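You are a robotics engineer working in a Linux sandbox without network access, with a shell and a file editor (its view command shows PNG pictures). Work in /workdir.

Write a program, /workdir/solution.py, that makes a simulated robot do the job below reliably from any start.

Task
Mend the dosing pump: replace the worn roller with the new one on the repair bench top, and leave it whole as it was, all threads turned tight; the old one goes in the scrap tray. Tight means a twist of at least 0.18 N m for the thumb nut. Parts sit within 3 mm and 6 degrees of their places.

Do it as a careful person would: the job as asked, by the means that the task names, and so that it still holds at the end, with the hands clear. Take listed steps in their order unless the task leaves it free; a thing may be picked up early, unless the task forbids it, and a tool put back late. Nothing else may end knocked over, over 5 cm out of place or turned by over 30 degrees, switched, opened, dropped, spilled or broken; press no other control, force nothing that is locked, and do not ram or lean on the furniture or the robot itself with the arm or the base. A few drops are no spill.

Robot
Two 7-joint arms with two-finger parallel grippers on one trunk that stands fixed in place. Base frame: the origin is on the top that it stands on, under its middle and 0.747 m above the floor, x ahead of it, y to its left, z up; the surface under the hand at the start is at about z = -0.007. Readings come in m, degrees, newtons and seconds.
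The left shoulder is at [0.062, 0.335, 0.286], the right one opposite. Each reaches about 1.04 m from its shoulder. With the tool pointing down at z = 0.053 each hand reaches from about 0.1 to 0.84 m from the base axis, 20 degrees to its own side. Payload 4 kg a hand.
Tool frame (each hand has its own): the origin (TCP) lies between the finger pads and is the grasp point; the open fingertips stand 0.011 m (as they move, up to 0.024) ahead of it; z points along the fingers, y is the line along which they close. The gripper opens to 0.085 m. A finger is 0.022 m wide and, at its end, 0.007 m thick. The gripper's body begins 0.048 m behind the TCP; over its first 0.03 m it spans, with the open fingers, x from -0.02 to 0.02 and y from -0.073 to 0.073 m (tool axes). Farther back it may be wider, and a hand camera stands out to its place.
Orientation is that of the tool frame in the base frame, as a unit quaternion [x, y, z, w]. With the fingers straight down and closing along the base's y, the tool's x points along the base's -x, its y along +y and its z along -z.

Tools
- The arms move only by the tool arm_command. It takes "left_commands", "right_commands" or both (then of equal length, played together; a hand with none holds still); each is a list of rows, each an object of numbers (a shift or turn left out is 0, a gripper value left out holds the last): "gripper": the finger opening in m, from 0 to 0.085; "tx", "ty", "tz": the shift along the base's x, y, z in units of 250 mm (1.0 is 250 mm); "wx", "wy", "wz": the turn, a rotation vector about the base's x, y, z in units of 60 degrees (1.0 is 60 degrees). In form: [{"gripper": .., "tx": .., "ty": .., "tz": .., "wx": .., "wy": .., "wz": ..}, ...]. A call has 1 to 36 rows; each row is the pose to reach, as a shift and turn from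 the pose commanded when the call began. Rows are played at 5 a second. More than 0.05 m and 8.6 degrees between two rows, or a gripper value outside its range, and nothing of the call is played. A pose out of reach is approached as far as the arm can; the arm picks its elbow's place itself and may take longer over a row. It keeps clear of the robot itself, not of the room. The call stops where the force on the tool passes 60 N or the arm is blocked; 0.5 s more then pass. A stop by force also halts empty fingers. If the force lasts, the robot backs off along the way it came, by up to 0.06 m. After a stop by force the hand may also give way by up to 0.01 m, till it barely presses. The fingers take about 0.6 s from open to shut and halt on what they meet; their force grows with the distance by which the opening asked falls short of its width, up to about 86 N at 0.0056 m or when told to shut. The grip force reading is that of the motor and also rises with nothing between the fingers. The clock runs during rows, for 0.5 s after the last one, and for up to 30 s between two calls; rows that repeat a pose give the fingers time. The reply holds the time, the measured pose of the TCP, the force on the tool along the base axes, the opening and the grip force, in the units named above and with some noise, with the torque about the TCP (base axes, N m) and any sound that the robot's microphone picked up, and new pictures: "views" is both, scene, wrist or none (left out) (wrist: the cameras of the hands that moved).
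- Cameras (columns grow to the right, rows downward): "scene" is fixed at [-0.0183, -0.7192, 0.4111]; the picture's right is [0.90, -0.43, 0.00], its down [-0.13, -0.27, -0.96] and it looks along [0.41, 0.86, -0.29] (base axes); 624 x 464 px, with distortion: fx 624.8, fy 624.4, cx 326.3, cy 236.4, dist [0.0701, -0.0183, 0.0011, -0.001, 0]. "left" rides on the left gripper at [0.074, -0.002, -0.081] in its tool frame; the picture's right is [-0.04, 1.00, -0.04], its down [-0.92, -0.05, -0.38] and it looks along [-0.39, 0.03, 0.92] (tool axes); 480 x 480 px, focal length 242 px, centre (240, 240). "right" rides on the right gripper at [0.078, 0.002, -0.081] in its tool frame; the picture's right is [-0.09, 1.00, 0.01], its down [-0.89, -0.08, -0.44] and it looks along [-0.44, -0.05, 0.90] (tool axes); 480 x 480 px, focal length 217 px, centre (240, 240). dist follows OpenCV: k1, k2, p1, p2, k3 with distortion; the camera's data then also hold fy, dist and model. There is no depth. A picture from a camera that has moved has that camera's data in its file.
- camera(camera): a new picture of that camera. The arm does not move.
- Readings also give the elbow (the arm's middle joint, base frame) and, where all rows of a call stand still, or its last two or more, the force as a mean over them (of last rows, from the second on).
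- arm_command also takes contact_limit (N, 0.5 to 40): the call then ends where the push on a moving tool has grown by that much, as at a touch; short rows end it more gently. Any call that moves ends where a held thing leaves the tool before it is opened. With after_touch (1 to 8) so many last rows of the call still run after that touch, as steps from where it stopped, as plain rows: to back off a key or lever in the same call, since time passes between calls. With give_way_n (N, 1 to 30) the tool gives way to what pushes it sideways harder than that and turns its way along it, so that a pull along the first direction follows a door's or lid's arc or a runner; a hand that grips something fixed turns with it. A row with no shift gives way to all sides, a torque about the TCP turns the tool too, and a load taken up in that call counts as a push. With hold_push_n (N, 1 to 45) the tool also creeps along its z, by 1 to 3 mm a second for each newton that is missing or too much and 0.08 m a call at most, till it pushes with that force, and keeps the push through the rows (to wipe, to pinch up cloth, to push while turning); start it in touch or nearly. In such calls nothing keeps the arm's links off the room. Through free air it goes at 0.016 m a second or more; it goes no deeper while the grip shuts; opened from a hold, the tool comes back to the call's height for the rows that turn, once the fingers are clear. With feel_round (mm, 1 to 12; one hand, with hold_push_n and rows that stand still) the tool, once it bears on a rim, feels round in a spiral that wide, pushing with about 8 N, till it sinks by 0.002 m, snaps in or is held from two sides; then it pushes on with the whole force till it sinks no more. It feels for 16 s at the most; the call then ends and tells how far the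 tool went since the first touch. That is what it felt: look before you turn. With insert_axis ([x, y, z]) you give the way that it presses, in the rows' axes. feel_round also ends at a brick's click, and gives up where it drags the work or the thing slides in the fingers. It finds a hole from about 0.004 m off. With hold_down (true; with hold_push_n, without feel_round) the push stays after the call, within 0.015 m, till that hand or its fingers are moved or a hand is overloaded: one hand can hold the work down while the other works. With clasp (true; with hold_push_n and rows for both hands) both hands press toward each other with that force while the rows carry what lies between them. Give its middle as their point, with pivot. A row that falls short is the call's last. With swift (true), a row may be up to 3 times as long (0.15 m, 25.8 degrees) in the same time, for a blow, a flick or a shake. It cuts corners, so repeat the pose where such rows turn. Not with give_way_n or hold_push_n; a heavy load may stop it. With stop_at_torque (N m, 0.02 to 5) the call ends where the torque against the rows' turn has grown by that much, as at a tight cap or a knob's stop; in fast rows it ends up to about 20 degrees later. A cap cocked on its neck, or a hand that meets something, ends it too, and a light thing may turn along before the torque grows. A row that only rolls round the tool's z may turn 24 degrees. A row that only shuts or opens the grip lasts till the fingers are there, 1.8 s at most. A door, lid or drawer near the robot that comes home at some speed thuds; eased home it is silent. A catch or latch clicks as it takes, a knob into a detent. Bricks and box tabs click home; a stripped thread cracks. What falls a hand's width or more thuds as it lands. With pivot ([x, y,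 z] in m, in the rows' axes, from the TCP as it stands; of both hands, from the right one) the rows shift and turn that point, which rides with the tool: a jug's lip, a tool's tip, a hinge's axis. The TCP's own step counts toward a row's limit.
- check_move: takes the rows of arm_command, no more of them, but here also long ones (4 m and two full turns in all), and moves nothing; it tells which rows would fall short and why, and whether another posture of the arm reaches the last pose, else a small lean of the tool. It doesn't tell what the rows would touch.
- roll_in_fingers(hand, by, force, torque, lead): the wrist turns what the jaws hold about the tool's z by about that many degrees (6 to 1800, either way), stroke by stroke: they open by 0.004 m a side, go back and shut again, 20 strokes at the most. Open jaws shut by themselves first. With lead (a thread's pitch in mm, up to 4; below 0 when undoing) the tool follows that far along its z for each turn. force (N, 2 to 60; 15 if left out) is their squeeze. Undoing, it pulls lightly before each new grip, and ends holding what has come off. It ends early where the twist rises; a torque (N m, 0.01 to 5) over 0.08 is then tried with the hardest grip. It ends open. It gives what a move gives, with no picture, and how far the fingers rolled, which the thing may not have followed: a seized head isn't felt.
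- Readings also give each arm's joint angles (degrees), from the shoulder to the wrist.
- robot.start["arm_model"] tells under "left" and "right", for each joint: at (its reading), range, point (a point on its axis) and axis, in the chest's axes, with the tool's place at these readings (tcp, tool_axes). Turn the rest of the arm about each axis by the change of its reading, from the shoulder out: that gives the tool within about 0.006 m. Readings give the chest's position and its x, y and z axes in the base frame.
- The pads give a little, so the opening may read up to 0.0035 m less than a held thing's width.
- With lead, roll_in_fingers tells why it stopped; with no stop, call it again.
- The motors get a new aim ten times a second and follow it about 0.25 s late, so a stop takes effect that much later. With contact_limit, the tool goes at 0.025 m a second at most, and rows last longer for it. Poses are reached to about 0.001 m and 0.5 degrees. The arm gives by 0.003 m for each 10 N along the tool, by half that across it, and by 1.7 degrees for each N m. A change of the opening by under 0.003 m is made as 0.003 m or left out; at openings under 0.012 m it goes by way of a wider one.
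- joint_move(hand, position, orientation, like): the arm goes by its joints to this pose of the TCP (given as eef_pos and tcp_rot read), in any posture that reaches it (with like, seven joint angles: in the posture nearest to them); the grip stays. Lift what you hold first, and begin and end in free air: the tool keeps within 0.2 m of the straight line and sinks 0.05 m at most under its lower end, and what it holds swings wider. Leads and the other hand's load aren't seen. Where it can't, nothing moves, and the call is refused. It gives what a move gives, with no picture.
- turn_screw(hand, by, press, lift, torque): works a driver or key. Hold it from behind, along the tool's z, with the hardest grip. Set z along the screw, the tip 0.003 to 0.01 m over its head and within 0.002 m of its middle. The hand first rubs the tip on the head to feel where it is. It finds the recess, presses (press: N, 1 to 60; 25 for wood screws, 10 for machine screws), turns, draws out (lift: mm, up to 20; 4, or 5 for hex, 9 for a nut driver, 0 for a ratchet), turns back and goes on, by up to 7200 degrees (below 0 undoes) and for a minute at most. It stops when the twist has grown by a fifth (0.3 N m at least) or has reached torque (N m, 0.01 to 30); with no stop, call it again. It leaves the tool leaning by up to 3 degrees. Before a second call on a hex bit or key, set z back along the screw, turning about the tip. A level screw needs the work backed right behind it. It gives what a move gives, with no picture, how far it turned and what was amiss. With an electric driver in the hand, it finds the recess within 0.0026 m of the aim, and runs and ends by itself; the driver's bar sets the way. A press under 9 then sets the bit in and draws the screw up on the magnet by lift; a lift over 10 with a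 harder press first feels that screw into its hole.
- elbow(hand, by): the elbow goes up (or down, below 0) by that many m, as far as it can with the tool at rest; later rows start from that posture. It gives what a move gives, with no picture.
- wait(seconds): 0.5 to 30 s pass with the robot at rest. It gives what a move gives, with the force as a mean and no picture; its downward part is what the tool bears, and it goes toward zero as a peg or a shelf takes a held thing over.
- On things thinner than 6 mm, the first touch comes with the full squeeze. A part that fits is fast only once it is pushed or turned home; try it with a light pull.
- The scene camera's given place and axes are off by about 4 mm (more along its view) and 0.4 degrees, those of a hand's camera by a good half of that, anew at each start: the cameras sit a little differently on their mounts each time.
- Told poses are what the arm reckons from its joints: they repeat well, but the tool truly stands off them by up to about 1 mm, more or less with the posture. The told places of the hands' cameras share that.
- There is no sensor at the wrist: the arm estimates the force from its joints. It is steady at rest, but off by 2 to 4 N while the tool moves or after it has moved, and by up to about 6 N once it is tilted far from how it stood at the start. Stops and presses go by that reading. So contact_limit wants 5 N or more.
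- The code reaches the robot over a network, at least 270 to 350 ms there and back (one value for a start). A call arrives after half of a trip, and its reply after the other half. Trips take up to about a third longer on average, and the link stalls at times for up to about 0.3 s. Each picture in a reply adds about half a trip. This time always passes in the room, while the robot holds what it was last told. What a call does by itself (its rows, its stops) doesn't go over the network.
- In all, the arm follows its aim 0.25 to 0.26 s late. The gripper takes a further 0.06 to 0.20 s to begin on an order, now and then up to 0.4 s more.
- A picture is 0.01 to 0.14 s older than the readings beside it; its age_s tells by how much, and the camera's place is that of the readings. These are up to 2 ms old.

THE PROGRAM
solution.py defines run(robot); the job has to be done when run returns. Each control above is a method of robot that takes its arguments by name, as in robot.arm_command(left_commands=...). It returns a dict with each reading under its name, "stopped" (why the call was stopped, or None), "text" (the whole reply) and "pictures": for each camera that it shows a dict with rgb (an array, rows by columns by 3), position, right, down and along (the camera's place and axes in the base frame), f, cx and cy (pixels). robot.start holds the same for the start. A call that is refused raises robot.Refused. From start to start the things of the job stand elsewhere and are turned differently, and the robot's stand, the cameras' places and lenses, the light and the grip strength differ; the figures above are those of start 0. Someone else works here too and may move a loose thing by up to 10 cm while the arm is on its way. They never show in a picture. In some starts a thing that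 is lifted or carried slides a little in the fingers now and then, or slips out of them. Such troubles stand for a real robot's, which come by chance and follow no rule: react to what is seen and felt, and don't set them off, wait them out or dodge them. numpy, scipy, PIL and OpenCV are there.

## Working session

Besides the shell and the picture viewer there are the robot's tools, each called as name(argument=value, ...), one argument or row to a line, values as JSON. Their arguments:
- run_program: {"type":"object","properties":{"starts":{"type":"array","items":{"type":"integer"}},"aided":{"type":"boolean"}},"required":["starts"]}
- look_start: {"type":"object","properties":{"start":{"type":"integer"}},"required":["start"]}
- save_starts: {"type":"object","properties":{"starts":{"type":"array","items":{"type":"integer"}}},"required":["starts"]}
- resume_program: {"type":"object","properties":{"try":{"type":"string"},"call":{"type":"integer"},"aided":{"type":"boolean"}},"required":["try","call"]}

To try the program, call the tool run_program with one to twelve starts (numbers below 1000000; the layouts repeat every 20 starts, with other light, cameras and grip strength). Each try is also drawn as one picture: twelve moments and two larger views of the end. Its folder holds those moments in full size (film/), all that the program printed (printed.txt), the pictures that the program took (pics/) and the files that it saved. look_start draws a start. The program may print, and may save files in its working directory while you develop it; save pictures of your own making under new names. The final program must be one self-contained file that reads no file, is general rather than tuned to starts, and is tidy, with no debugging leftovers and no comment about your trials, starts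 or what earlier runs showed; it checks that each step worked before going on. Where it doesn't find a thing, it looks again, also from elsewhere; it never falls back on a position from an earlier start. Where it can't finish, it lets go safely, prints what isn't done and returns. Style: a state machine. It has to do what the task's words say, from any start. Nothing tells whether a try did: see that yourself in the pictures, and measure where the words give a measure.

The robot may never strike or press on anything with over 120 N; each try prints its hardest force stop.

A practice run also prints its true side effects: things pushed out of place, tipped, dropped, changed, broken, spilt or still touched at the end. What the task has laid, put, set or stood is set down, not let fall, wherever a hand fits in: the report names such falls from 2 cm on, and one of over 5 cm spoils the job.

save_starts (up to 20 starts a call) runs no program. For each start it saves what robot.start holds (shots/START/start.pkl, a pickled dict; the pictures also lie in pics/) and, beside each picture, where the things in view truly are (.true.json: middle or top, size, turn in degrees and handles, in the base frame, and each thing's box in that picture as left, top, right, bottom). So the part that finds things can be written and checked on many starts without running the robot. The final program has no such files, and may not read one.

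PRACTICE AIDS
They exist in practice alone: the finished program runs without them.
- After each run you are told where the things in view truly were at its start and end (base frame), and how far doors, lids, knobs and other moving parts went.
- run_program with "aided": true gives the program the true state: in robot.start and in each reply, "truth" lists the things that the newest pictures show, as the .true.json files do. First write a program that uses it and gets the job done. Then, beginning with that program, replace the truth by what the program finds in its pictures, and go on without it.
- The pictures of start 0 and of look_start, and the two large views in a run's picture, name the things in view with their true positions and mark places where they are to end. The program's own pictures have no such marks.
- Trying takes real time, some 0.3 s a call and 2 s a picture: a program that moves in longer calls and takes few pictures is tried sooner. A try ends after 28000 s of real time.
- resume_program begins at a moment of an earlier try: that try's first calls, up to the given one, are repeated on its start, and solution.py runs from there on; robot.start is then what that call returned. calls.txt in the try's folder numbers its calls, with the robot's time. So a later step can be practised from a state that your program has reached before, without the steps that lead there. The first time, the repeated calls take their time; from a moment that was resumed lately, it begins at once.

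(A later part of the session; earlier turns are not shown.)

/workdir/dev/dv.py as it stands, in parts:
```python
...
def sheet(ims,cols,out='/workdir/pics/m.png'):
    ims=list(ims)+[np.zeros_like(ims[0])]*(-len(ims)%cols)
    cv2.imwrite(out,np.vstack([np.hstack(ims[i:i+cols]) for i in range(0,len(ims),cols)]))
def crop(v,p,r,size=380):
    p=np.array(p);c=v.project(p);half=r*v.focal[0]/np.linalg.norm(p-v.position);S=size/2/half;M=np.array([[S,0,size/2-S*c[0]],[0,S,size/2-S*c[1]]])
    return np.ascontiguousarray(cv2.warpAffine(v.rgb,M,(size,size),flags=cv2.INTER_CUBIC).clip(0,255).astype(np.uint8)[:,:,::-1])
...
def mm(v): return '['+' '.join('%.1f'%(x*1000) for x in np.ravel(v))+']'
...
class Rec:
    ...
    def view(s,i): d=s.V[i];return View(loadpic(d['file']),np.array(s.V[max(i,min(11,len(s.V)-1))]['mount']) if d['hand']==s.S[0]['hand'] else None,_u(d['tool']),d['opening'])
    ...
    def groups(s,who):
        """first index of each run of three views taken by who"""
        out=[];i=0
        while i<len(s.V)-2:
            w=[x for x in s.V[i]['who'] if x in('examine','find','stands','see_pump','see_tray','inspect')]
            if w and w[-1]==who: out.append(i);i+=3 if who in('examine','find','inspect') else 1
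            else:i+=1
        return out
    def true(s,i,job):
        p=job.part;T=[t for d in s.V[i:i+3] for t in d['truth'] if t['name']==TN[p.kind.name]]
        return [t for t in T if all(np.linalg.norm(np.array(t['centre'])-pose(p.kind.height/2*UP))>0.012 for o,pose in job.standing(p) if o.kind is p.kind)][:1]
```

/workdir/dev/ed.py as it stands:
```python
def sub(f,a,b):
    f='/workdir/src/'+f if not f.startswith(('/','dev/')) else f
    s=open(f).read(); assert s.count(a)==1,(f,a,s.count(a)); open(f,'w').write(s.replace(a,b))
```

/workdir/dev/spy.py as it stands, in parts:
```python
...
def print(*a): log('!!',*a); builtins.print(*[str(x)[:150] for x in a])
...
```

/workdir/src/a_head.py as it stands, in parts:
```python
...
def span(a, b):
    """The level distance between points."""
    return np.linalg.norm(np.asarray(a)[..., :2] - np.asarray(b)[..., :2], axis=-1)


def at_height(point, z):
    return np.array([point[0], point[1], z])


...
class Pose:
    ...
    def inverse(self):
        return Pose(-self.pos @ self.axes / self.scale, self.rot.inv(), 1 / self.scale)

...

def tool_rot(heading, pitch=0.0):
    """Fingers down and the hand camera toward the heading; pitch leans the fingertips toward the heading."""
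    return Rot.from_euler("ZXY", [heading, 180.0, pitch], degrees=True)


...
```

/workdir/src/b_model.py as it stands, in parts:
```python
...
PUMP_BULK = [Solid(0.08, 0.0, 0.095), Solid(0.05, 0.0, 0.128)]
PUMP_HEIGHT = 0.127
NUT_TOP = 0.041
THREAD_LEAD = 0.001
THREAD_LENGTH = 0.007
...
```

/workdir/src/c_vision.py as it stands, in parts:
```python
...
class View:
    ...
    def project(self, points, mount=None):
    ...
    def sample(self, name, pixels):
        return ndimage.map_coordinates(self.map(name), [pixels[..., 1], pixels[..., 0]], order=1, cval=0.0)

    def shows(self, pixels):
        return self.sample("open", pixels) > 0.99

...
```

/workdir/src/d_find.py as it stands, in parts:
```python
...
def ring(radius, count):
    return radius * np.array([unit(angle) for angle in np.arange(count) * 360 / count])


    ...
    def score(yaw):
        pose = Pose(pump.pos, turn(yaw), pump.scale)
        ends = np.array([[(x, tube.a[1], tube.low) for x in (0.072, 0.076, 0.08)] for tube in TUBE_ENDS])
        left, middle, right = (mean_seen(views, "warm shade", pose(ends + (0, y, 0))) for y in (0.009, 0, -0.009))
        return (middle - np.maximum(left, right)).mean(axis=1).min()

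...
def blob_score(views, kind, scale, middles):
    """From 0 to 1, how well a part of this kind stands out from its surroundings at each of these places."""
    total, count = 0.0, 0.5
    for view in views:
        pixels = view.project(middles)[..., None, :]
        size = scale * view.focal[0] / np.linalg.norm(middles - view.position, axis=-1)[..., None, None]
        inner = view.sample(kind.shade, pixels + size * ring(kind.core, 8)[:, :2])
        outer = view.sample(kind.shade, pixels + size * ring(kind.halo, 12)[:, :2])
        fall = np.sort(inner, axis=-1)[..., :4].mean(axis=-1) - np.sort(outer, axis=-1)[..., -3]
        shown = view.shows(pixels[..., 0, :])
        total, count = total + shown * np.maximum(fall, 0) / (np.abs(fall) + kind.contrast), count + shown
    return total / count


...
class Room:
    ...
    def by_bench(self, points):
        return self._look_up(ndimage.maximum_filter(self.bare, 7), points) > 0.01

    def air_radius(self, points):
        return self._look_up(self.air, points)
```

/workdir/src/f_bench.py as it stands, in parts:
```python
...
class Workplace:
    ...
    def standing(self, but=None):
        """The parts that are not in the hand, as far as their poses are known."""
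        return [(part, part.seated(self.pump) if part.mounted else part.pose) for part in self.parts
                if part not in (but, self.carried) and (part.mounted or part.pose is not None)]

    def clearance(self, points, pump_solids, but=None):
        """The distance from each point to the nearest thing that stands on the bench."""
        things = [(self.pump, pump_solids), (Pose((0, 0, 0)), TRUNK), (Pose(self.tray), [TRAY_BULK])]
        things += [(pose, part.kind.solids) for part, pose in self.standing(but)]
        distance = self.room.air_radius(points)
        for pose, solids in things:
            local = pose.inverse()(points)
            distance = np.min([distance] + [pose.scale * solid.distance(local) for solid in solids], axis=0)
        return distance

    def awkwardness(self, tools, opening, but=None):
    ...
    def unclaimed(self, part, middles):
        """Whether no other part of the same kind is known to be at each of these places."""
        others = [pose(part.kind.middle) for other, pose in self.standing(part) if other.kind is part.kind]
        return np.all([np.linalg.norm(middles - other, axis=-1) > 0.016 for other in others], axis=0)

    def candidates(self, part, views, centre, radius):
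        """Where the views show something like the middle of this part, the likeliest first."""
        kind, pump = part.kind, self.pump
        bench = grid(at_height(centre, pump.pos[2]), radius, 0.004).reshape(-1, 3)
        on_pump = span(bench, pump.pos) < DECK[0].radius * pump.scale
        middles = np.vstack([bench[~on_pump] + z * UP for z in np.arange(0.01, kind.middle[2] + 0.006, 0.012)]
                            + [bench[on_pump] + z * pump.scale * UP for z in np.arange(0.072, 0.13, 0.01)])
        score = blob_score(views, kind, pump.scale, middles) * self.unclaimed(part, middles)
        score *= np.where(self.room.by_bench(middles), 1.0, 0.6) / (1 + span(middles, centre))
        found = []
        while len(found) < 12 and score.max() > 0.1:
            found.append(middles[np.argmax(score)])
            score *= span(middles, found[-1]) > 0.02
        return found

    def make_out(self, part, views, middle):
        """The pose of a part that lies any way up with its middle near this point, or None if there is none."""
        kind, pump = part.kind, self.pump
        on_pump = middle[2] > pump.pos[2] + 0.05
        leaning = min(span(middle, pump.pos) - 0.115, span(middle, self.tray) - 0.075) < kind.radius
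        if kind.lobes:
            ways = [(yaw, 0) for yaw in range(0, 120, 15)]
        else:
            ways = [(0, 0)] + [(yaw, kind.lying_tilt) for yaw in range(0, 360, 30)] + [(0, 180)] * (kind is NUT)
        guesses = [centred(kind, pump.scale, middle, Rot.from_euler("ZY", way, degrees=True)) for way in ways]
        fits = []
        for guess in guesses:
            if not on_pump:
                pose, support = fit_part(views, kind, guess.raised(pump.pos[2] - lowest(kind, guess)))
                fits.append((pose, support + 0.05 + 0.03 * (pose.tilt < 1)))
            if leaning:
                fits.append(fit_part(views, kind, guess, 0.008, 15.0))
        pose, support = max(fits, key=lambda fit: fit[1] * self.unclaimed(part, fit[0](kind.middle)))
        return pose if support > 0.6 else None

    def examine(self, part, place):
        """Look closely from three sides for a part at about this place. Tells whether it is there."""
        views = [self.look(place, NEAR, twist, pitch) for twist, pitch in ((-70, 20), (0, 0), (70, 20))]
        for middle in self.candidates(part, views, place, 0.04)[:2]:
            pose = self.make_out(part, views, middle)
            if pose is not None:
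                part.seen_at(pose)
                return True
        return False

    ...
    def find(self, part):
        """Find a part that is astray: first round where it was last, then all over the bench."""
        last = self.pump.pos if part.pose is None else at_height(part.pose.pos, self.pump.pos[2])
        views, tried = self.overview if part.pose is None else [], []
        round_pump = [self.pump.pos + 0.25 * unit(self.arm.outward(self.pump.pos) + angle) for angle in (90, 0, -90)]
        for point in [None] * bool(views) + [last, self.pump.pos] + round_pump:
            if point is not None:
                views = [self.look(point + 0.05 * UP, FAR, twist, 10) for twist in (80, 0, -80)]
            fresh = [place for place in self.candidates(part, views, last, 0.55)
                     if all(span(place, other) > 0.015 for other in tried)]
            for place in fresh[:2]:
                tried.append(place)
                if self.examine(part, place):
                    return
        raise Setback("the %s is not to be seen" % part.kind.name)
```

```bash
cd /workdir && cat build.py dev/spy.py dev/drop.py dev/tw.py dev/dv.py dev/t9.py sm.sh dev/ed.py; ls; ls dev
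```

```text
"""build.py [final] [tweak.py] [run:call]"""
import sys,glob,pickle,zlib,base64
src=''.join(open(f).read() for f in sorted(glob.glob('/workdir/src/*.py')))
if 'final' not in sys.argv:
    src+=open('/workdir/dev/spy.py').read()
    for a in sys.argv[1:]:
        if a.endswith('.py'): src+=open(a).read()
        else:
            run,n=a.split(':');f=open(f'/workdir/runs/{run}/states.pkl','rb')
            while True:
                d=pickle.load(f)
                if d['n']==int(n):break
            src+='SAVED=%r\n'%base64.b64encode(zlib.compress(pickle.dumps(d))).decode()
open('/workdir/solution.py','w').write(src);compile(src,'s','exec');print(src.count('\n'),'lines')


# ---- development wrapper ----
import builtins, time, pickle, traceback, re as _re
_T0=time.time()
def log(*a):
    with open('log.txt','a') as f: builtins.print(*a,file=f)
def print(*a): log('!!',*a); builtins.print(*[str(x)[:150] for x in a])
def mm(v): return '['+' '.join('%.1f'%(x*1000) for x in np.ravel(v))+']'
class Spy:
    def __init__(s,robot): s.r=robot;s.start=robot.start;s.Refused=robot.Refused;s.n=0;s.truth=robot.start.get('truth',[]);s.hook=None
    def __getattr__(s,name):
        def call(**k):
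            s.n+=1;o=getattr(s.r,name)(**k);s.truth=o.get('truth',s.truth)
            h=k.get('hand') or k.get('camera') or ('left' if 'left_commands' in k else 'right')
            if name=='camera': log(' ',s.n,'PIC',h);return o
            t=Pose(o[h+'_eef_pos'],Rot.from_quat(o[h+'_tcp_rot']))
            who='<'.join(f.name for f in traceback.extract_stack()[-2:-6:-1] if f.name not in('play','move','run','wrapped','<listcomp>'))
            ex=[l[:90] for l in o['text'].split('\n') if not l.startswith(('left_','right_','chest','time','left joints','right joints','stops so far','stopped'))]
            log(' ',s.n,who,len(k.get(h+'_commands',[])),'t%.0f'%o['time_s'],mm(t.pos),'h%.1f p%.0f w%.1f g%.0f'%(t.yaw,tool_pitch(t),o[h+'_gripper_width']*1e3,o[h+'_gripper_force']),'F[%.0f %.0f %.0f]'%tuple(o[h+'_force']),'T%.2f'%o[h+'_torque'][2],'q'+','.join('%.0f'%q for q in o[h+'_joint angles']),_re.sub(r'stopped in row (\d+) \(\w+ hand\): the force on the tool changed by as much.*',r'TOUCH\1',o['stopped'] or '')[:110],*ex)
            return o
        return call
TN={'thumb nut':'thumb nut','cover':'pump cover','shaft cap':'shaft cap','rotor plate':'rotor plate','roller':'roller','worn roller':'worn roller'}
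def instrument(job,spy):
    def true(name,pos):
        c=[t for t in spy.truth if t['name']==name and 'centre' in t]
        if not c: return ''
        t=min(c,key=lambda t:np.linalg.norm(np.array(t['centre'])-pos));return '| true %s y%s t%s z%s'%(mm(t['centre'][:2]),t['yaw'],t['tilt'],t['foot_top_z'])
    def after(name,f):
        g=getattr(job,name)
        def wrapped(*a,**k):
            r=g(*a,**k);f(r,*a);return r
        setattr(job,name,wrapped)
    pump=lambda *a:log(' = pump',mm(job.pump.pos),'y%.2f s%.4f'%(wrap(job.pump.yaw+90),job.pump.scale),mm([n.slack for n in job.nuts]),mm(job.arm.mount[:3]),true('pump body',job.pump.pos))
    after('measure_pump',pump);after('see_pump',pump)
    for nm in ('examine','stands'): after(nm,lambda r,p,*a:log(' = part',p.kind.name,r,p.place.name,*((mm(p.pose.pos),'y%.1f t%.0f ax%.0f'%(wrap(p.pose.yaw+90),p.pose.tilt,bearing(p.pose.axis)),true(TN[p.kind.name],p.pose.pos)) if p.pose else ())))
    after('looks_seated',lambda r,p,*a:log(' = seated',p.kind.name,r,mm(p.seated(job.pump).pos),true(TN[p.kind.name],p.seated(job.pump).pos)))
    after('feel_top',lambda r,p:log(' = top %.1f'%(r*1e3),true(TN[job.part.kind.name] if job.part else 'pump cover',p)))
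    for arm in job.arms:
        def mk(arm,g):
            def wrapped():
                v=g()
                with open('views.pkl','ab') as f: pickle.dump(dict(n=spy.n,hand=arm.hand,tool=_p(arm.tool),opening=arm.opening,mount=arm.mount.tolist(),pump=_p(job.pump),truth=spy.truth,part=job.parts.index(job.part) if job.part else None,who=[f.name for f in traceback.extract_stack()],parts=_parts(job)),f)
                return v
            return wrapped
        arm.view=mk(arm,arm.view)
    for st in State:
        if st is State.END: continue
        def make(st,g):
            def wrapped():
                log('#',st.name,job.part.kind.name if job.part else '','call',spy.n,'real %.0f'%(time.time()-_T0))
                if st is State.NEXT_STEP: save(job,spy)
                return g()
            return wrapped
        setattr(job,st.name.lower(),make(st,getattr(job,st.name.lower())))
def _p(p): return None if p is None else (p.pos.tolist(),p.rot.as_quat().tolist(),float(p.scale))
def _u(p): return None if p is None else Pose(p[0],Rot.from_quat(p[1]),p[2])
def _parts(job): return [(None if p.seat is None else p.seat.tolist(),p.place.name,_p(p.pose),float(p.slack)) for p in job.parts]
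def save(job,spy):
    d=dict(n=spy.n,hand=job.arm.hand,mount=job.arm.mount.tolist(),aim=_p(job.arm.aim),pump=_p(job.pump),tray=job.tray.tolist(),z=float(job.room.cells[0,0,2]),bare=(job.room.bare*500).astype(np.uint8).tobytes(),h=(job.room.air==0).sum(-1).astype(np.uint8).tobytes(),
        parts=_parts(job),steps=[(job.parts.index(p),g.name) for p,g in job.steps])
    with open('states.pkl','ab') as f: pickle.dump(d,f)
def restore(job,spy,d):
    spy.n=d['n'];job.arm=[a for a in job.arms if a.hand==d['hand']][0];job.arm.mount[:]=d['mount'];job.arm.aim=_u(d['aim']);job.arm.samples=8;job.pump=_u(d['pump']);job.tray=np.array(d['tray'])
    R=job.room=Room.__new__(Room);R.cells=grid(at_height(WORK_AREA,d['z']),0.65,R.STEP);sh=R.cells.shape[:2];R.bare=np.frombuffer(d['bare'],np.uint8).reshape(sh)/500
    R.air=ndimage.distance_transform_edt(np.arange(50)>=np.frombuffer(d['h'],np.uint8).reshape(sh)[...,None])*R.STEP
    for p,(seat,place,pose,slack) in zip(job.parts,d['parts']): p.seat=None if seat is None else np.array(seat);p.place=Place[place];p.pose=_u(pose);p.slack=slack
    job.steps=[(job.parts[i],Place[g]) for i,g in d['steps']];job.survey=lambda:State.NEXT_STEP
SAVED=None
def tweak(job,spy): pass
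def run(robot):
    spy=Spy(robot);job=Job(spy);instrument(job,spy)
    if SAVED: restore(job,spy,pickle.loads(__import__('zlib').decompress(__import__('base64').b64decode(SAVED))))
    tweak(job,spy)
    try: job.run()
    except Exception: log(traceback.format_exc());raise
def dropper(job,spy,plan,seed=0,stop_after=None):
    """plan: part -> number of forced drops once it is on the bench"""
    rng=np.random.default_rng(seed+int(abs(spy.start['left_eef_pos'][0])*1e4))
    plan={job.parts[k]:v for k,v in plan.items()};st={'drop':False}
    nxt,deliver,recover=job.next_step,job.delivery,job.recover
    def next_step():
        if job.steps:
            p,g=job.steps[0]
            if g is Place.BENCH and p.place is Place.BENCH and plan.get(p,0)>0:
                job.tries=0;job.part,job.goal=p,Place.PUMP;st['drop']=True;return State.SEEK
            if stop_after is not None and p is job.parts[stop_after] and p.place is g: return State.WITHDRAW
        return nxt()
    def delivery():
        if not st['drop']: return deliver()
        st['drop']=False;p=job.part;plan[p]-=1;arm=job.arm
        seat=job.pump(job.worn.seat if p.seat is None else p.seat)
        goal=tool_at(seat,job.held.pos,arm.outward(seat)).raised(p.kind.entry+0.012)
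        move=arm.move
        def cut(poses,openings=None):
            k=min(int(rng.integers(len(poses)//3,len(poses)+2)),len(poses)-1)
            poses=(poses+poses[-1:]*2)[:k+2]
            move(poses,[None]*(len(poses)-2)+[job.width+0.006]*2)
        arm.move=cut
        try: job.travel(goal)
        finally: arm.move=move
        arm.grip(job.width+0.012);log('!! FORCED DROP',p.kind.name,mm(arm.tool.pos),'from pump %.0f'%(1e3*span(arm.tool.pos,job.pump.pos)))
        job.carried.pose,job.carried=(arm.tool*job.held).at(job.pump.pos[2]),None
        return State.NEXT_STEP
    def rec(state):
        r=recover(state)
        if job.tries>4 and not job.carried and job.steps and state is not State.WITHDRAW:
            log('!! GIVE UP',job.part.kind.name);job.steps.pop(0);job.tries=0
            return State.WITHDRAW if stop_after is not None and job.part is job.parts[stop_after] else State.NEXT_STEP
        return r
    job.next_step,job.delivery,job.recover=next_step,delivery,rec
def print(*a): log('!!',*a)
def tweak(job,spy):
    job.steps=[(job.new,Place.BENCH)]
    def inspect():
        rng=np.random.default_rng(1);job.part=job.nuts[0];job.part.place=Place.ASTRAY;arm=job.arm
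        for k in range(14):
            while True:
                p=job.pump.pos+rng.uniform(0.13,0.3)*unit(rng.uniform(0,360))
                if job.room.bare_radius(p[None])[0]>0.02: break
            pose=centred(NUT,job.pump.scale,p+0.012*UP,Rot.from_euler('ZY',[rng.uniform(0,360),77],degrees=True))
            job.part.pose=pose;tools=job.grips(pose);c=job.awkwardness(tools,0.04,job.part)+np.array([job.righting(t.inverse()*pose)[1]/8 for t in tools])
            t=tools[np.argmin(c)];job.held=t.inverse()*pose;pitch,left=job.righting(job.held)
            log('>> reach %.2f twist %.0f pitch %.0f cost %.1f then %.0f left %.0f'%(span(p,arm.shoulder),wrap(t.yaw-arm.outward(p)),tool_pitch(t),c.min(),pitch,left))
            try:
                job.travel(t.raised(0.03),0.04)
                tools=[x for s in job.free_spots(job.part,20) for x in job.lowering(s,[pitch])];c=job.awkwardness(tools,0.04);t=tools[np.argmin(c)]
                job.travel(t.raised(0.02));job.travel(tool_at(t.at(0.02).pos,(0.045,0,NEAR),arm.outward(t.pos)))
            except Setback as e: log('!!',e)
        return State.WITHDRAW
    job.inspect=inspect
import sys,glob,json,pickle,re,time
sys.path.insert(0,'/workdir')
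exec(''.join(open(f).read() for f in sorted(glob.glob('/workdir/src/*.py'))))
from truth import truth
np.set_printoptions(precision=2,suppress=True,linewidth=200)
def startof(run): return int(re.search(r'start(\d+)',run).group(1))
def loadpic(f):
    p=json.load(open(f[:-4]+'.json'));p['rgb']=cv2.imread(f)[:,:,::-1].copy();return p
def camtool(s,h):
    if not glob.glob(f'/workdir/shots/{s}/start.pkl'): s=0
    d=pickle.load(open(f'/workdir/shots/{s}/start.pkl','rb'));p=d['pictures'][h]
    return Pose(p['position'],Rot.from_matrix(np.c_[p['right'],p['down'],p['along']])).inverse()*Pose(d[h+'_eef_pos'],Rot.from_quat(d[h+'_tcp_rot']))
def loadview(f,mount=None,opening=0.085):
    p=loadpic(f);h=f.split('_')[-1][:-4]
    if h=='scene':return View(p)
    tool=Pose(p['position'],Rot.from_matrix(np.c_[p['right'],p['down'],p['along']]))*camtool(startof(f),h)
    v=View(p,mount,tool,opening);v.file=f;return v
def truepump(s):
    T=truth(s%20);b=[t for t in T if t['name']=='pump body'][0]
    P=np.array([t['centre'] for t in T if t['name']=='thumb nut']);c=P.mean(0)
    return Pose([c[0],c[1],b['foot_top_z'][0]],turn(b['yaw']-90),(b['size'][0]+b['size'][1])/0.337)
def draw(v,things,half=None,size=500,mask=False):
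    pts=[v.project(t[0](contour(v,t[0],t[1],[u[:2] for u in things[:i]])[0])) for i,t in enumerate(things) if t[2]]
    pts=np.vstack(pts);c=(pts.min(0)+pts.max(0))/2 if len(pts) else np.array([240,240]);half=half or (np.ptp(pts,axis=0).max()/2+8 if len(pts) else 240)
    S=size/2/half;M=np.array([[S,0,size/2-S*c[0]],[0,S,size/2-S*c[1]]])
    rgb=v.rgb.copy()
    if mask: rgb[...,0]+=70*(1-v.maps['open'])
    im=np.ascontiguousarray(cv2.warpAffine(rgb,M,(size,size),flags=cv2.INTER_CUBIC).clip(0,255).astype(np.uint8)[:,:,::-1])
    for u in pts@M[:,:2].T+M[:,2]: cv2.circle(im,(int(round(u[0])),int(round(u[1]))),1 if S>3 else 0,(0,255,255),-1)
    return im
def sheet(ims,cols,out='/workdir/pics/m.png'):
    ims=list(ims)+[np.zeros_like(ims[0])]*(-len(ims)%cols)
    cv2.imwrite(out,np.vstack([np.hstack(ims[i:i+cols]) for i in range(0,len(ims),cols)]))
def crop(v,p,r,size=380):
    p=np.array(p);c=v.project(p);half=r*v.focal[0]/np.linalg.norm(p-v.position);S=size/2/half;M=np.array([[S,0,size/2-S*c[0]],[0,S,size/2-S*c[1]]])
    return np.ascontiguousarray(cv2.warpAffine(v.rgb,M,(size,size),flags=cv2.INTER_CUBIC).clip(0,255).astype(np.uint8)[:,:,::-1])
def pic(run,n,mount=None,opening=0.085): return loadview(glob.glob(f'/workdir/runs/{run}/pics/{n:03d}_*.png')[0],mount,opening)
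def things(s):
    T=[];seen=set();s%=20
    for k in (s,s+20,s+1000,s+50000):
        for t in truth(k):
            key=(t['name'],tuple(np.round(t.get('centre',t.get('top'))[:2],2)))
            if key not in seen: seen.add(key);T.append(t)
    return T
_sp=open('/workdir/dev/spy.py').read()
exec(_sp[_sp.index('def _p('):_sp.index('SAVED=None')]);exec(re.search(r'TN=.*',_sp).group(0))
def mm(v): return '['+' '.join('%.1f'%(x*1000) for x in np.ravel(v))+']'
def pkls(f):
    out=[];f=open(f,'rb')
    try:
        while True: out.append(pickle.load(f))
    except EOFError: return out
class Rec:
    def __init__(s,run):
        s.run=run;s.V=pkls(f'/workdir/runs/{run}/views.pkl');s.S=pkls(f'/workdir/runs/{run}/states.pkl')
        fs=[f for f in sorted(glob.glob(f'/workdir/runs/{run}/pics/*.png'),key=lambda f:int(f.split('/')[-1].split('_')[0])) if '/000_' not in f and 'scene' not in f]
        P=[np.array(json.load(open(f[:-4]+'.json'))['position']) for f in fs];i=0
        for d in s.V:
            while np.linalg.norm(_u(d['tool']).inverse()(P[i])-(0.076,0,-0.081))>0.02:i+=1
            d['file']=fs[i];i+=1
    def view(s,i): d=s.V[i];return View(loadpic(d['file']),np.array(s.V[max(i,min(11,len(s.V)-1))]['mount']) if d['hand']==s.S[0]['hand'] else None,_u(d['tool']),d['opening'])
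    def job(s,i):
        d=s.V[i];R=type('R',(),dict(start=pickle.load(open('/workdir/shots/0/start.pkl','rb')),Refused=Exception))();job=Job(R);restore(job,R,dict([x for x in s.S if x['n']<=d['n']][-1],parts=d['parts'],pump=d['pump']));job.part=job.parts[d['part']];return job
    def groups(s,who):
        """first index of each run of three views taken by who"""
        out=[];i=0
        while i<len(s.V)-2:
            w=[x for x in s.V[i]['who'] if x in('examine','find','stands','see_pump','see_tray','inspect')]
            if w and w[-1]==who: out.append(i);i+=3 if who in('examine','find','inspect') else 1
            else:i+=1
        return out
    def true(s,i,job):
        p=job.part;T=[t for d in s.V[i:i+3] for t in d['truth'] if t['name']==TN[p.kind.name]]
        return [t for t in T if all(np.linalg.norm(np.array(t['centre'])-pose(p.kind.height/2*UP))>0.012 for o,pose in job.standing(p) if o.kind is p.kind)][:1]
exec(open('/workdir/dev/dv.py').read())
ims=[]
for run in sys.argv[1:]:
    R=Rec(run)
    for i in R.groups('examine'):
        job=R.job(i);p=job.part;vs=[R.view(i+k) for k in range(3)];place=vs[1].tool((0.045,0,NEAR));t=time.time()
        c=job.candidates(p,vs,place,0.04)[:2];res=[]
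        for m in c:
            pose=job.make_out(p,vs,m);res.append((mm(m),'%.2f'%blob_score(vs,p.kind,job.pump.scale,m[None])[0],pose and (mm(pose(p.kind.height/2*UP)),round(pose.tilt),'%.2f'%fit_part(vs,p.kind,pose)[1])))
            if pose: break
        T=R.true(i,job);near=T and span(T[0]['centre'],place)<0.05
        ok=bool(c and pose)==bool(near) and (not near or np.linalg.norm(pose(p.kind.height/2*UP)-T[0]['centre'])<(0.016 if p.kind.lobes else 0.005))
        print('ok ' if ok else 'BAD',run,i,p.kind.name,res,T and (T[0]['centre'],T[0]['tilt']),'%.1fs'%(time.time()-t))
        if not near or not ok: ims+=[crop(v,c[0] if c else place,0.05,200) for v in vs]
if ims: sheet(ims[:36],9)
#!/bin/bash
# summary of a log
for r in "$@"; do echo "== $r"; grep -E "^ = (part|top)|^!!|Error|stopped|out of reach|thud|crack" runs/$r/log.txt | cut -c1-170; tail -2 runs/$r/log.txt | head -1 | cut -c1-40; done
def sub(f,a,b):
    f='/workdir/src/'+f if not f.startswith(('/','dev/')) else f
    s=open(f).read(); assert s.count(a)==1,(f,a,s.count(a)); open(f,'w').write(s.replace(a,b))
build.py
dev
lg.sh
log.txt
lsp.py
mont.py
pics
runs
shots
sm.sh
solution.py
src
start0
truth.py
base.py
core0.py
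drop.py
dv.py
ed.py
exp1.py
ov.py
spy.py
t1.py
t2.py
t3.py
t4.py
t5.py
t6.py
t7.py
t8.py
t9.py
tw.py
tw_short.py
```

```bash
cd /workdir && ls runs; for r in runs/*; do [ -f $r/views.pkl ] && echo $r $(ls $r/pics/*.png | wc -l); done; cat truth.py; cat dev/t8.py; ls shots | tr '\n' ' '
```

```text
002_start0
003_start0
004_start0
006_start0
006_start4
006_start5
006_start8
007_start4
007_start5
008_start0
008_start6
009_start1
010_start1
010_start10
010_start11
010_start12
010_start13
010_start2
010_start3
010_start7
010_start8
010_start9
011_start1
012_start24
012_start36
013_start40
013_start41
014_start48
014_start54
015_start48
016_start51
016_start59
runs/014_start48 48
runs/014_start54 93
runs/016_start51 17
runs/016_start59 62
import json,glob,pickle
def truth(s):
    out=[];seen=set()
    for f in sorted(glob.glob(f'/workdir/shots/{s}/pics/*.true.json')):
        for t in json.load(open(f))['things']:
            k=(t['name'],tuple(t.get('centre',t.get('top'))))
            if k not in seen: seen.add(k); out.append(t)
    return out
if __name__=='__main__':
  for s in range(20):
    d=pickle.load(open(f'/workdir/shots/{s}/start.pkl','rb'))
    print('---',s,d['left_eef_pos'],d['right_eef_pos'],d['pictures']['scene']['position'],d['pictures']['left']['f'],d['pictures']['right']['f'])
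    for t in sorted(truth(s),key=lambda t:t['name']):
        if t['name'] in('pump cover','head scrap','rotor plate'):continue
        if s>3 and t['name'] in ('thumb nut','shaft cap'): continue
        if s>3 and t['name']=='roller' and t['centre'][2]>0.04: continue
        print('  ',t['name'],t.get('centre',t.get('top')),t['size'],t['yaw'],t.get('tilt'))
from t7 import *
ims=[]
for run,ns,nn,p in(('008_start0',(10,13,15),(289,291),(.36,-.42)),('008_start6',(11,13,16),(310,313,307),(.38,.17))):
    m,P=calib(run,ns);K=COVER
    for n in nn:
        V=[pic(run,n,m)];g=grid(at_height(p,P.pos[2]),.1,.003);sc=blob_score(V,K,P.scale,g+K.middle*P.scale);c=peak(g,sc)
        yaw=lobe_yaw(V,K,Pose(c,None,P.scale),np.arange(-60,60,3));po,sup=fit_part(V,K,P.scale,c,yaw);y2=lobe_yaw(V,K,po,np.arange(-60,60,.5));po2,sup=fit_part(V,K,P.scale,po.pos,y2)
        print(K.name,n,'%.2f'%sc.max(),(c-po.pos)[:2]*1e3,po.pos[:2]*1e3,po2.pos[:2]*1e3,'%d %.1f %.1f %.1f sup %.2f'%(yaw,po.yaw,y2,po2.yaw,sup))
    V=[pic(run,n,m) for n in nn]
    def scene(q):
        pose=Pose([*q[:2],P.pos[2]],turn(q[2]),P.scale);d=q[3:].reshape(-1,4)
        return [(Warp(pose,K.solids[0],d[0]),K.solids[:1],K.shade)]+[(Warp(pose,so,d[1]),[so],K.shade) for so in K.lobes],None
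    q,sup=fit_outlines(V,scene,[*po2.pos[:2],po2.yaw]+[0]*8,[.003,.003,2,.003,.003,.003,1e-6,.002,.002,.002,1e-6],(4,3,2,2),3);print(q[:2]*1e3,q[2],q[3:]*1e3,np.array(sup))
0 1 10 1004 1019 11 12 13 14 15 16 17 18 19 2 20 21 22 23 24 25 26 27 28 29 3 4 5 50004 50019 6 7 777705 8 9 999991 999992 999993 999994 999995 
```

```bash
cd /workdir && cat > dev/t10.py <<'EOF'
exec(open('/workdir/dev/dv.py').read())
ims=[]
for run in sys.argv[1:]:
    R=Rec(run)
    for i in R.groups('find'):
        job=R.job(i);p=job.part;vs=[R.view(i+k) for k in range(3)];t=time.time()
        last=job.pump.pos if p.pose is None else at_height(p.pose.pos,job.pump.pos[2])
        c=job.candidates(p,vs,last,0.55);T=R.true(i,job)
        if not T: print(run,i,p.kind.name,'no truth');continue
        m=np.array(T[0]['centre'])
        d=[span(x,m) for x in c];rank=[k for k,x in enumerate(d) if x<0.02]
        print(run,i,p.kind.name,mm(m),'t%.0f'%T[0]['tilt'],'rank',rank,'blob %.2f'%blob_score(vs,p.kind,job.pump.scale,m[None])[0],[float('%.2f'%blob_score([v],p.kind,job.pump.scale,m[None])[0]) for v in vs],'top',[('%.2f'%blob_score(vs,p.kind,job.pump.scale,x[None])[0],'r%.0f z%.0f'%(1e3*span(x,job.pump.pos),1e3*x[2])) for x in c[:3]],'%.1fs'%(time.time()-t))
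        if not rank or rank[0]>0: ims+=[crop(v,m,0.06,150) for v in vs]
if ims: sheet(ims[:36],9)
EOF
python3 dev/t10.py 014_start48 014_start54 016_start59
```

```text
014_start48 15 roller [494.0 -38.0 106.0] t0 rank [2] blob 0.58 [0.45, 0.42, 0.49] top [('0.49', 'r95 z5'), ('0.47', 'r88 z5'), ('0.60', 'r31 z92')] 0.3s
014_start48 26 roller no truth
014_start48 33 roller [463.0 -117.0 5.0] t90 rank [0] blob 0.66 [0.52, 0.51, 0.51] top [('0.66', 'r107 z5'), ('0.50', 'r97 z5'), ('0.62', 'r2 z101')] 0.2s
014_start54 15 roller [206.0 -18.0 12.0] t0 rank [0] blob 0.54 [0.45, 0.44, 0.36] top [('0.61', 'r296 z8'), ('0.49', 'r111 z8'), ('0.43', 'r109 z8')] 0.2s
014_start54 22 roller [472.0 13.0 123.0] t0 rank [5] blob 0.60 [0.49, 0.48, 0.42] top [('0.48', 'r99 z8'), ('0.48', 'r106 z8'), ('0.47', 'r109 z8')] 0.2s
014_start54 31 roller [472.0 13.0 123.0] t0 rank [5] blob 0.58 [0.49, 0.47, 0.4] top [('0.45', 'r102 z8'), ('0.44', 'r109 z8'), ('0.42', 'r106 z8')] 0.3s
014_start54 40 roller [472.0 13.0 123.0] t0 rank [3, 5] blob 0.43 [0.34, 0.37, 0.0] top [('0.42', 'r96 z8'), ('0.57', 'r8 z118'), ('0.57', 'r42 z75')] 0.2s
014_start54 48 roller [474.0 30.0 123.0] t0 rank [4] blob 0.65 [0.5, 0.51, 0.5] top [('0.48', 'r106 z8'), ('0.48', 'r106 z8'), ('0.47', 'r109 z8')] 0.2s
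014_start54 57 roller [474.0 30.0 123.0] t0 rank [4] blob 0.63 [0.47, 0.51, 0.49] top [('0.45', 'r105 z8'), ('0.45', 'r109 z8'), ('0.44', 'r106 z8')] 0.2s
014_start54 66 roller [474.0 30.0 123.0] t0 rank [1, 9] blob 0.51 [0.42, 0.42, 0.0] top [('0.42', 'r96 z8'), ('0.58', 'r40 z129'), ('0.57', 'r23 z97')] 0.2s
014_start54 76 thumb nut [374.0 -101.0 9.0] t79 rank [0, 1] blob 0.68 [0.53, 0.53, 0.53] top [('0.70', 'r138 z20'), ('0.66', 'r158 z32'), ('0.63', 'r81 z20')] 0.7s
014_start54 82 thumb nut [467.0 263.0 9.0] t79 rank [0, 1] blob 0.71 [0.55, 0.55, 0.55] top [('0.71', 'r273 z20'), ('0.68', 'r272 z8'), ('0.68', 'r473 z32')] 0.6s
016_start59 17 roller [791.0 -9.0 4.0] t0 rank [10] blob 0.33 [0.41, 0.0, 0.15] top [('0.50', 'r92 z1'), ('0.41', 'r71 z91'), ('0.40', 'r71 z91')] 0.2s
016_start59 26 roller [791.0 -9.0 4.0] t0 rank [2] blob 0.36 [0.28, 0.0, 0.31] top [('0.37', 'r76 z1'), ('0.37', 'r82 z1'), ('0.42', 'r285 z1')] 0.2s
016_start59 35 roller [791.0 -9.0 4.0] t0 rank [7] blob 0.31 [0.43, 0.0, 0.08] top [('0.50', 'r94 z1'), ('0.46', 'r70 z91'), ('0.65', 'r1 z101')] 0.2s
016_start59 44 roller [791.0 -9.0 4.0] t0 rank [2] blob 0.39 [0.39, 0.0, 0.0] top [('0.50', 'r79 z1'), ('0.45', 'r110 z1'), ('0.47', 'r296 z1')] 0.3s
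016_start59 53 roller [791.0 -9.0 4.0] t0 rank [0] blob 0.53 [0.44, 0.41, 0.39] top [('0.56', 'r292 z1'), ('0.41', 'r92 z1'), ('0.49', 'r207 z1')] 0.3s
```

View /workdir/pics/m.png

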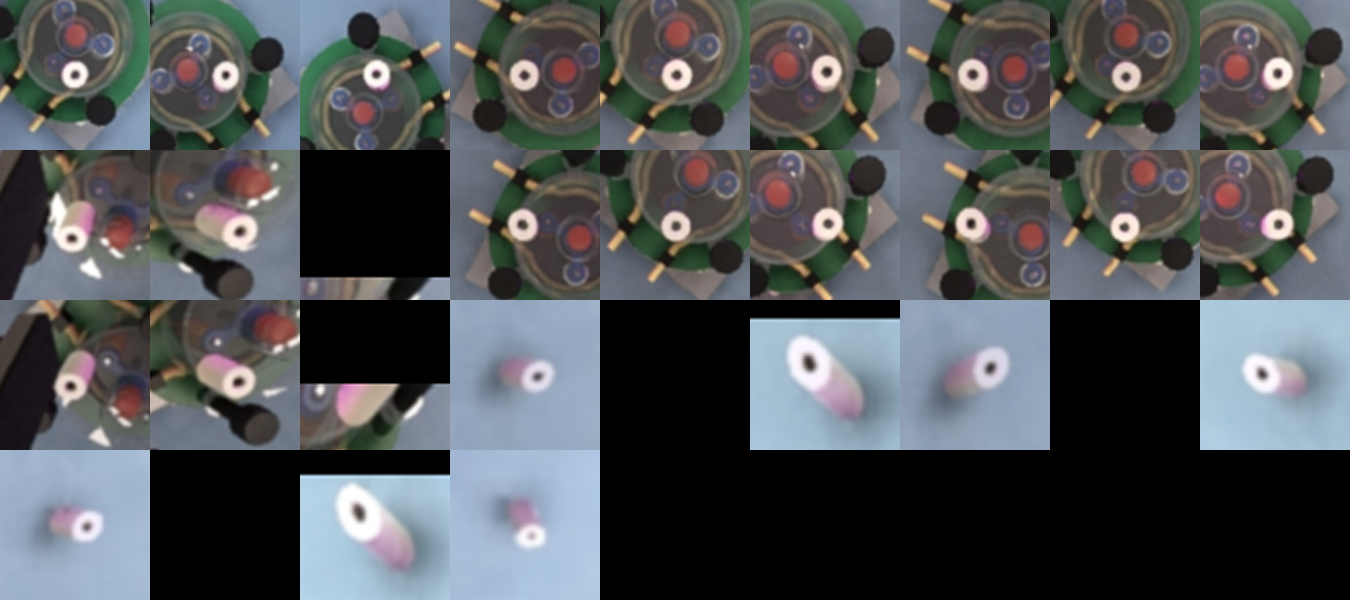

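```bash
cd /workdir && cat > /tmp/e.py <<'EOF'
exec(open('/workdir/dev/ed.py').read())
sub('d_find.py','''        pixels = view.project(middles)[..., None, :]
        size = scale * view.focal[0] / np.linalg.norm(middles - view.position, axis=-1)[..., None, None]
        inner = view.sample(kind.shade, pixels + size * ring(kind.core, 8)[:, :2])
        outer = view.sample(kind.shade, pixels + size * ring(kind.halo, 12)[:, :2])
        fall = np.sort(inner, axis=-1)[..., :4].mean(axis=-1) - np.sort(outer, axis=-1)[..., -3]
        shown = view.shows(pixels[..., 0, :])
''','''        rays = middles - view.position
        across = np.cross(rays, view.axes[:, 0])
        axes = np.stack([across, np.cross(rays, across)], axis=1)
        pixels = view.project(middles)[:, None]
        sizes = view.project(middles[:, None] + 0.01 * scale * axes / np.linalg.norm(axes, axis=2, keepdims=True))
        inner, outer = (view.sample(kind.shade, pixels + ring(radius / 0.01, count)[:, :2] @ (sizes - pixels))
                        for radius, count in ((kind.core, 8), (kind.halo, 12)))
        fall = np.sort(inner)[:, :4].mean(axis=1) - np.sort(outer)[:, -3]
        shown = view.shows(pixels[:, 0])
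''')
sub('f_bench.py','''        """Whether no other part of the same kind is known to be at each of these places."""
        others = [pose(part.kind.middle) for other, pose in self.standing(part) if other.kind is part.kind]
        return np.all([np.linalg.norm(middles - other, axis=-1) > 0.016 for other in others], axis=0)
''','''        """Whether the other parts leave room for the middle of this one at each of these places."""
        return distance_to([(pose, other.kind.solids) for other, pose in self.standing(part)], middles) > 0.005
''')
sub('f_bench.py','''        distance = self.room.air_radius(points)
        for pose, solids in things:
            local = pose.inverse()(points)
            distance = np.min([distance] + [pose.scale * solid.distance(local) for solid in solids], axis=0)
        return distance
''','''        return np.minimum(self.room.air_radius(points), distance_to(things, points))
''')
sub('a_head.py','''def tool_rot(heading''','''def distance_to(things, points):
    """The distance from each point to the nearest of these things, each a pose with its solids."""
    local = [(pose.scale, pose.inverse()(points), solids) for pose, solids in things]
    return np.min([scale * solid.distance(places) for scale, places, solids in local for solid in solids], axis=0)


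def tool_rot(heading''')
sub('f_bench.py','''        score *= np.where(self.room.by_bench(middles), 1.0, 0.6) / (1 + span(middles, centre))
''','''        in_the_open = self.room.by_bench(middles) & (span(middles, pump.pos) > PUMP_RADIUS * pump.scale)
        score *= np.where(in_the_open, 1.0, 0.6) / (1 + span(middles, centre))
''')
sub('b_model.py','''PUMP_HEIGHT = 0.127
''','''PUMP_HEIGHT = 0.127
PUMP_RADIUS = 0.118
''')
EOF
python3 /tmp/e.py; python3 dev/t10.py 014_start48 014_start54 016_start59
cat > dev/t11.py <<'EOF'
exec(open('/workdir/dev/dv.py').read())
ims=[]
for run in sys.argv[1:]:
    R=Rec(run);i=R.groups('examine')[0]
    job=R.job(i);p=job.part;vs=[R.view(k) for k in range(6)];t=time.time()
    c=job.candidates(p,vs,job.pump.pos,0.55)
    T=[t for d in R.V[:6] for t in d['truth'] if t['name']=='roller' and t['centre'][2]<0.04]
    m=np.array(T[0]['centre'])
    d=[span(x,m) for x in c];rank=[k for k,x in enumerate(d) if x<0.02]
    print(run,mm(m),'rank',rank,'blob %.2f'%blob_score(vs,p.kind,job.pump.scale,m[None])[0],[float('%.2f'%blob_score([v],p.kind,job.pump.scale,m[None])[0]) if v.shows(v.project(m[None]))[0] else None for v in vs],'top',[('%.2f'%blob_score(vs,p.kind,job.pump.scale,x[None])[0],'r%.0f z%.0f'%(1e3*span(x,job.pump.pos),1e3*x[2]),int(job.room.by_bench(x[None])[0])) for x in c[:4]],'%.1fs'%(time.time()-t))
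    ims+=[crop(v,m,0.06,150) for v in vs]
sheet(ims,6)
EOF
python3 dev/t11.py 014_start48 014_start54 016_start51 016_start59
```

```text
014_start48 15 roller [494.0 -38.0 106.0] t0 rank [1] blob 0.61 [0.46, 0.47, 0.49] top [('0.53', 'r255 z5'), ('0.60', 'r29 z111'), ('0.52', 'r95 z5')] 0.4s
014_start48 26 roller no truth
014_start48 33 roller [463.0 -117.0 5.0] t90 rank [1] blob 0.66 [0.52, 0.51, 0.51] top [('0.51', 'r254 z5'), ('0.66', 'r107 z5'), ('0.36', 'r358 z5')] 0.4s
014_start54 15 roller [206.0 -18.0 12.0] t0 rank [0] blob 0.55 [0.45, 0.44, 0.41] top [('0.63', 'r296 z8'), ('0.51', 'r262 z8'), ('0.52', 'r303 z8')] 0.4s
014_start54 22 roller [472.0 13.0 123.0] t0 rank [0] blob 0.59 [0.5, 0.46, 0.43] top [('0.60', 'r32 z129'), ('0.45', 'r316 z8'), ('0.46', 'r376 z8')] 0.4s
014_start54 31 roller [472.0 13.0 123.0] t0 rank [0] blob 0.59 [0.49, 0.47, 0.42] top [('0.62', 'r32 z129'), ('0.43', 'r248 z8'), ('0.44', 'r370 z8')] 0.4s
014_start54 40 roller [472.0 13.0 123.0] t0 rank [2, 3] blob 0.37 [0.19, 0.42, 0.0] top [('0.46', 'r268 z8'), ('0.59', 'r96 z8'), ('0.54', 'r33 z129')] 0.4s
014_start54 48 roller [474.0 30.0 123.0] t0 rank [0] blob 0.65 [0.5, 0.51, 0.49] top [('0.64', 'r44 z129'), ('0.45', 'r316 z8'), ('0.46', 'r374 z8')] 0.4s
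014_start54 57 roller [474.0 30.0 123.0] t0 rank [0] blob 0.63 [0.47, 0.51, 0.49] top [('0.63', 'r47 z118'), ('0.43', 'r248 z8'), ('0.45', 'r371 z8')] 0.4s
014_start54 66 roller [474.0 30.0 123.0] t0 rank [1] blob 0.49 [0.41, 0.41, 0.0] top [('0.46', 'r268 z8'), ('0.58', 'r40 z129'), ('0.58', 'r96 z8')] 0.4s
014_start54 76 thumb nut [374.0 -101.0 9.0] t79 rank [0, 1] blob 0.68 [0.53, 0.52, 0.53] top [('0.70', 'r138 z8'), ('0.67', 'r158 z20'), ('0.66', 'r456 z32')] 1.1s
014_start54 82 thumb nut [467.0 263.0 9.0] t79 rank [0, 1, 8] blob 0.71 [0.55, 0.56, 0.56] top [('0.71', 'r273 z8'), ('0.69', 'r272 z8'), ('0.69', 'r470 z32')] 1.1s
016_start59 17 roller [791.0 -9.0 4.0] t0 rank [0] blob 0.50 [0.4, 0.0, 0.43] top [('0.54', 'r295 z1'), ('0.43', 'r207 z1'), ('0.34', 'r193 z1')] 0.4s
016_start59 26 roller [791.0 -9.0 4.0] t0 rank [0] blob 0.49 [0.39, 0.0, 0.43] top [('0.55', 'r293 z1'), ('0.53', 'r207 z1'), ('0.49', 'r176 z1')] 0.4s
016_start59 35 roller [791.0 -9.0 4.0] t0 rank [0] blob 0.52 [0.42, 0.0, 0.44] top [('0.57', 'r293 z1'), ('0.53', 'r204 z1'), ('0.52', 'r94 z1')] 0.3s
016_start59 44 roller [791.0 -9.0 4.0] t0 rank [1, 3] blob 0.41 [0.41, 0.0, 0.0] top [('0.49', 'r171 z1'), ('0.45', 'r296 z1'), ('0.52', 'r79 z1')] 0.3s
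016_start59 53 roller [791.0 -9.0 4.0] t0 rank [0] blob 0.54 [0.44, 0.41, 0.41] top [('0.57', 'r288 z1'), ('0.49', 'r207 z1'), ('0.37', 'r293 z1')] 0.4s
014_start48 [593.0 -21.0 8.0] rank [0] blob 0.66 [0.4, 0.42, 0.49, 0.5, 0.51, 0.52] top [('0.63', 'r114 z5', 1), ('0.40', 'r270 z5', 1), ('0.32', 'r243 z5', 1), ('0.33', 'r297 z5', 1)] 0.6s
014_start54 [371.0 -39.0 12.0] rank [0] blob 0.62 [0.41, 0.38, 0.49, 0.5, 0.46, 0.45] top [('0.62', 'r131 z8', 1), ('0.45', 'r305 z8', 1), ('0.41', 'r273 z8', 1), ('0.29', 'r254 z8', 1)] 0.6s
016_start51 [394.0 55.0 12.0] rank [0] blob 0.59 [0.34, 0.37, 0.47, 0.48, 0.45, 0.43] top [('0.62', 'r140 z8', 1), ('0.34', 'r544 z8', 1), ('0.39', 'r97 z8', 1), ('0.29', 'r368 z8', 1)] 0.6s
016_start59 [791.0 -9.0 4.0] rank [0] blob 0.55 [0.4, 0.42, 0.41, None, 0.4, 0.4] top [('0.58', 'r291 z1', 1), ('0.40', 'r206 z1', 1), ('0.47', 'r476 z1', 1), ('0.28', 'r183 z1', 1)] 0.6s
```

```bash
cd /workdir && cat > /tmp/e.py <<'EOF'
exec(open('/workdir/dev/ed.py').read())
sub('f_bench.py','''        return pose if support > 0.6 else None
''','''        return pose if support > 0.72 else None
''')
sub('f_bench.py','''        while len(found) < 12 and score.max() > 0.1:''','''        while len(found) < 12 and score.max() > 0.15:''')
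sub('f_bench.py','''        leaning = min(span(middle, pump.pos) - 0.115, span''','''        leaning = min(span(middle, pump.pos) - PUMP_RADIUS, span''')
sub('f_bench.py','''        for middle in self.candidates(part, views, place, 0.04)[:2]:''','''        for middle in self.candidates(part, views, place, 0.04)[:3]:''')
sub('f_bench.py','''            for place in fresh[:2]:''','''            for place in fresh[:3]:''')
sub('dev/t10.py','''        if not rank or rank[0]>0: ims+=[crop(v,m,0.06,150) for v in vs]''','''        if i<34: ims+=[crop(v,x,0.06,150) for x in [x for x in c[:3] if span(x,m)>0.02][:2] for v in vs]''')
EOF
python3 /tmp/e.py; python3 dev/t9.py 014_start48 014_start54 016_start51 016_start59 | cut -c1-200; python3 dev/t10.py 014_start48 014_start54 016_start59 >/dev/null
```

```text
ok  014_start48 11 roller [('[592.7 -19.6 4.6]', '0.65', ('[592.5 -21.1 7.0]', 0, '0.93'))] ([0.593, -0.021, 0.008], 0) 0.6s
ok  014_start48 18 roller [] ([0.494, -0.038, 0.106], 0) 0.0s
BAD 014_start48 21 roller [('[492.8 -43.1 101.3]', '0.35', ('[494.1 -39.0 104.5]', 3, '0.93'))] ([0.494, -0.038, 0.106], 0) 0.4s
BAD 014_start48 29 roller [('[444.3 -143.1 4.6]', '0.64', ('[442.8 -142.9 7.2]', 0, '0.96'))] [] 0.6s
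BAD 014_start48 36 roller [('[463.3 -127.0 4.6]', '0.43', None)] ([0.463, -0.117, 0.005], 90) 0.6s
ok  014_start54 11 roller [('[368.6 -37.7 8.0]', '0.59', ('[370.7 -38.6 12.0]', 0, '0.90'))] ([0.371, -0.039, 0.012], 0) 0.7s
ok  014_start54 18 roller [('[206.8 -17.0 8.0]', '0.62', ('[205.7 -17.2 12.3]', 0, '0.95'))] ([0.206, -0.018, 0.012], 0) 0.3s
ok  014_start54 25 roller [('[403.0 42.4 8.0]', '0.30', None)] ([0.472, 0.013, 0.123], 0) 0.7s
ok  014_start54 28 roller [] ([0.472, 0.013, 0.123], 0) 0.0s
ok  014_start54 34 roller [] ([0.472, 0.013, 0.123], 0) 0.0s
ok  014_start54 37 roller [] ([0.472, 0.013, 0.123], 0) 0.0s
ok  014_start54 43 roller [('[471.5 13.4 128.7]', '0.61', ('[471.4 12.4 123.1]', 1, '0.86'))] ([0.472, 0.013, 0.123], 0) 0.4s
ok  014_start54 51 roller [('[402.6 41.5 8.0]', '0.29', None)] ([0.474, 0.03, 0.123], 0) 0.6s
ok  014_start54 54 roller [] ([0.474, 0.03, 0.123], 0) 0.0s
ok  014_start54 60 roller [] ([0.474, 0.03, 0.123], 0) 0.0s
ok  014_start54 63 roller [] ([0.474, 0.03, 0.123], 0) 0.0s
ok  014_start54 69 roller [('[475.0 29.4 128.7]', '0.63', ('[473.0 30.6 123.8]', 0, '0.94'))] ([0.474, 0.03, 0.123], 0) 0.4s
ok  014_start54 79 thumb nut [('[385.9 -92.5 8.0]', '0.69', ('[373.0 -101.2 9.3]', 77, '0.81'))] ([0.374, -0.101, 0.009], 79) 0.9s
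ok  014_start54 85 thumb nut [('[463.7 263.8 8.0]', '0.70', None), ('[483.7 263.8 8.0]', '0.69', ('[466.1 263.0 9.6]', 77, '0.88'))] ([0.467, 0.263, 0.009], 79) 0.8s
ok  016_start51 11 roller [('[395.1 55.2 8.4]', '0.62', ('[394.1 55.0 10.8]', 0, '0.89'))] ([0.394, 0.055, 0.012], 0) 0.3s
ok  016_start59 11 roller [] ([0.791, -0.009, 0.004], 0) 0.0s
ok  016_start59 14 roller [] ([0.791, -0.009, 0.004], 0) 0.0s
ok  016_start59 20 roller [] ([0.791, -0.009, 0.004], 0) 0.0s
ok  016_start59 23 roller [('[556.0 -109.6 1.3]', '0.34', None)] ([0.791, -0.009, 0.004], 0) 0.6s
ok  016_start59 29 roller [] ([0.791, -0.009, 0.004], 0) 0.0s
ok  016_start59 32 roller [('[418.9 -74.8 1.3]', '0.31', None)] ([0.791, -0.009, 0.004], 0) 0.6s
ok  016_start59 38 roller [] ([0.791, -0.009, 0.004], 0) 0.0s
ok  016_start59 41 roller [] ([0.791, -0.009, 0.004], 0) 0.0s
ok  016_start59 47 roller [] ([0.791, -0.009, 0.004], 0) 0.0s
ok  016_start59 50 roller [] ([0.791, -0.009, 0.004], 0) 0.0s
ok  016_start59 56 roller [('[793.5 -10.3 1.3]', '0.59', ('[791.7 -9.2 4.3]', 0, '0.99'))] ([0.791, -0.009, 0.004], 0) 0.3s
```

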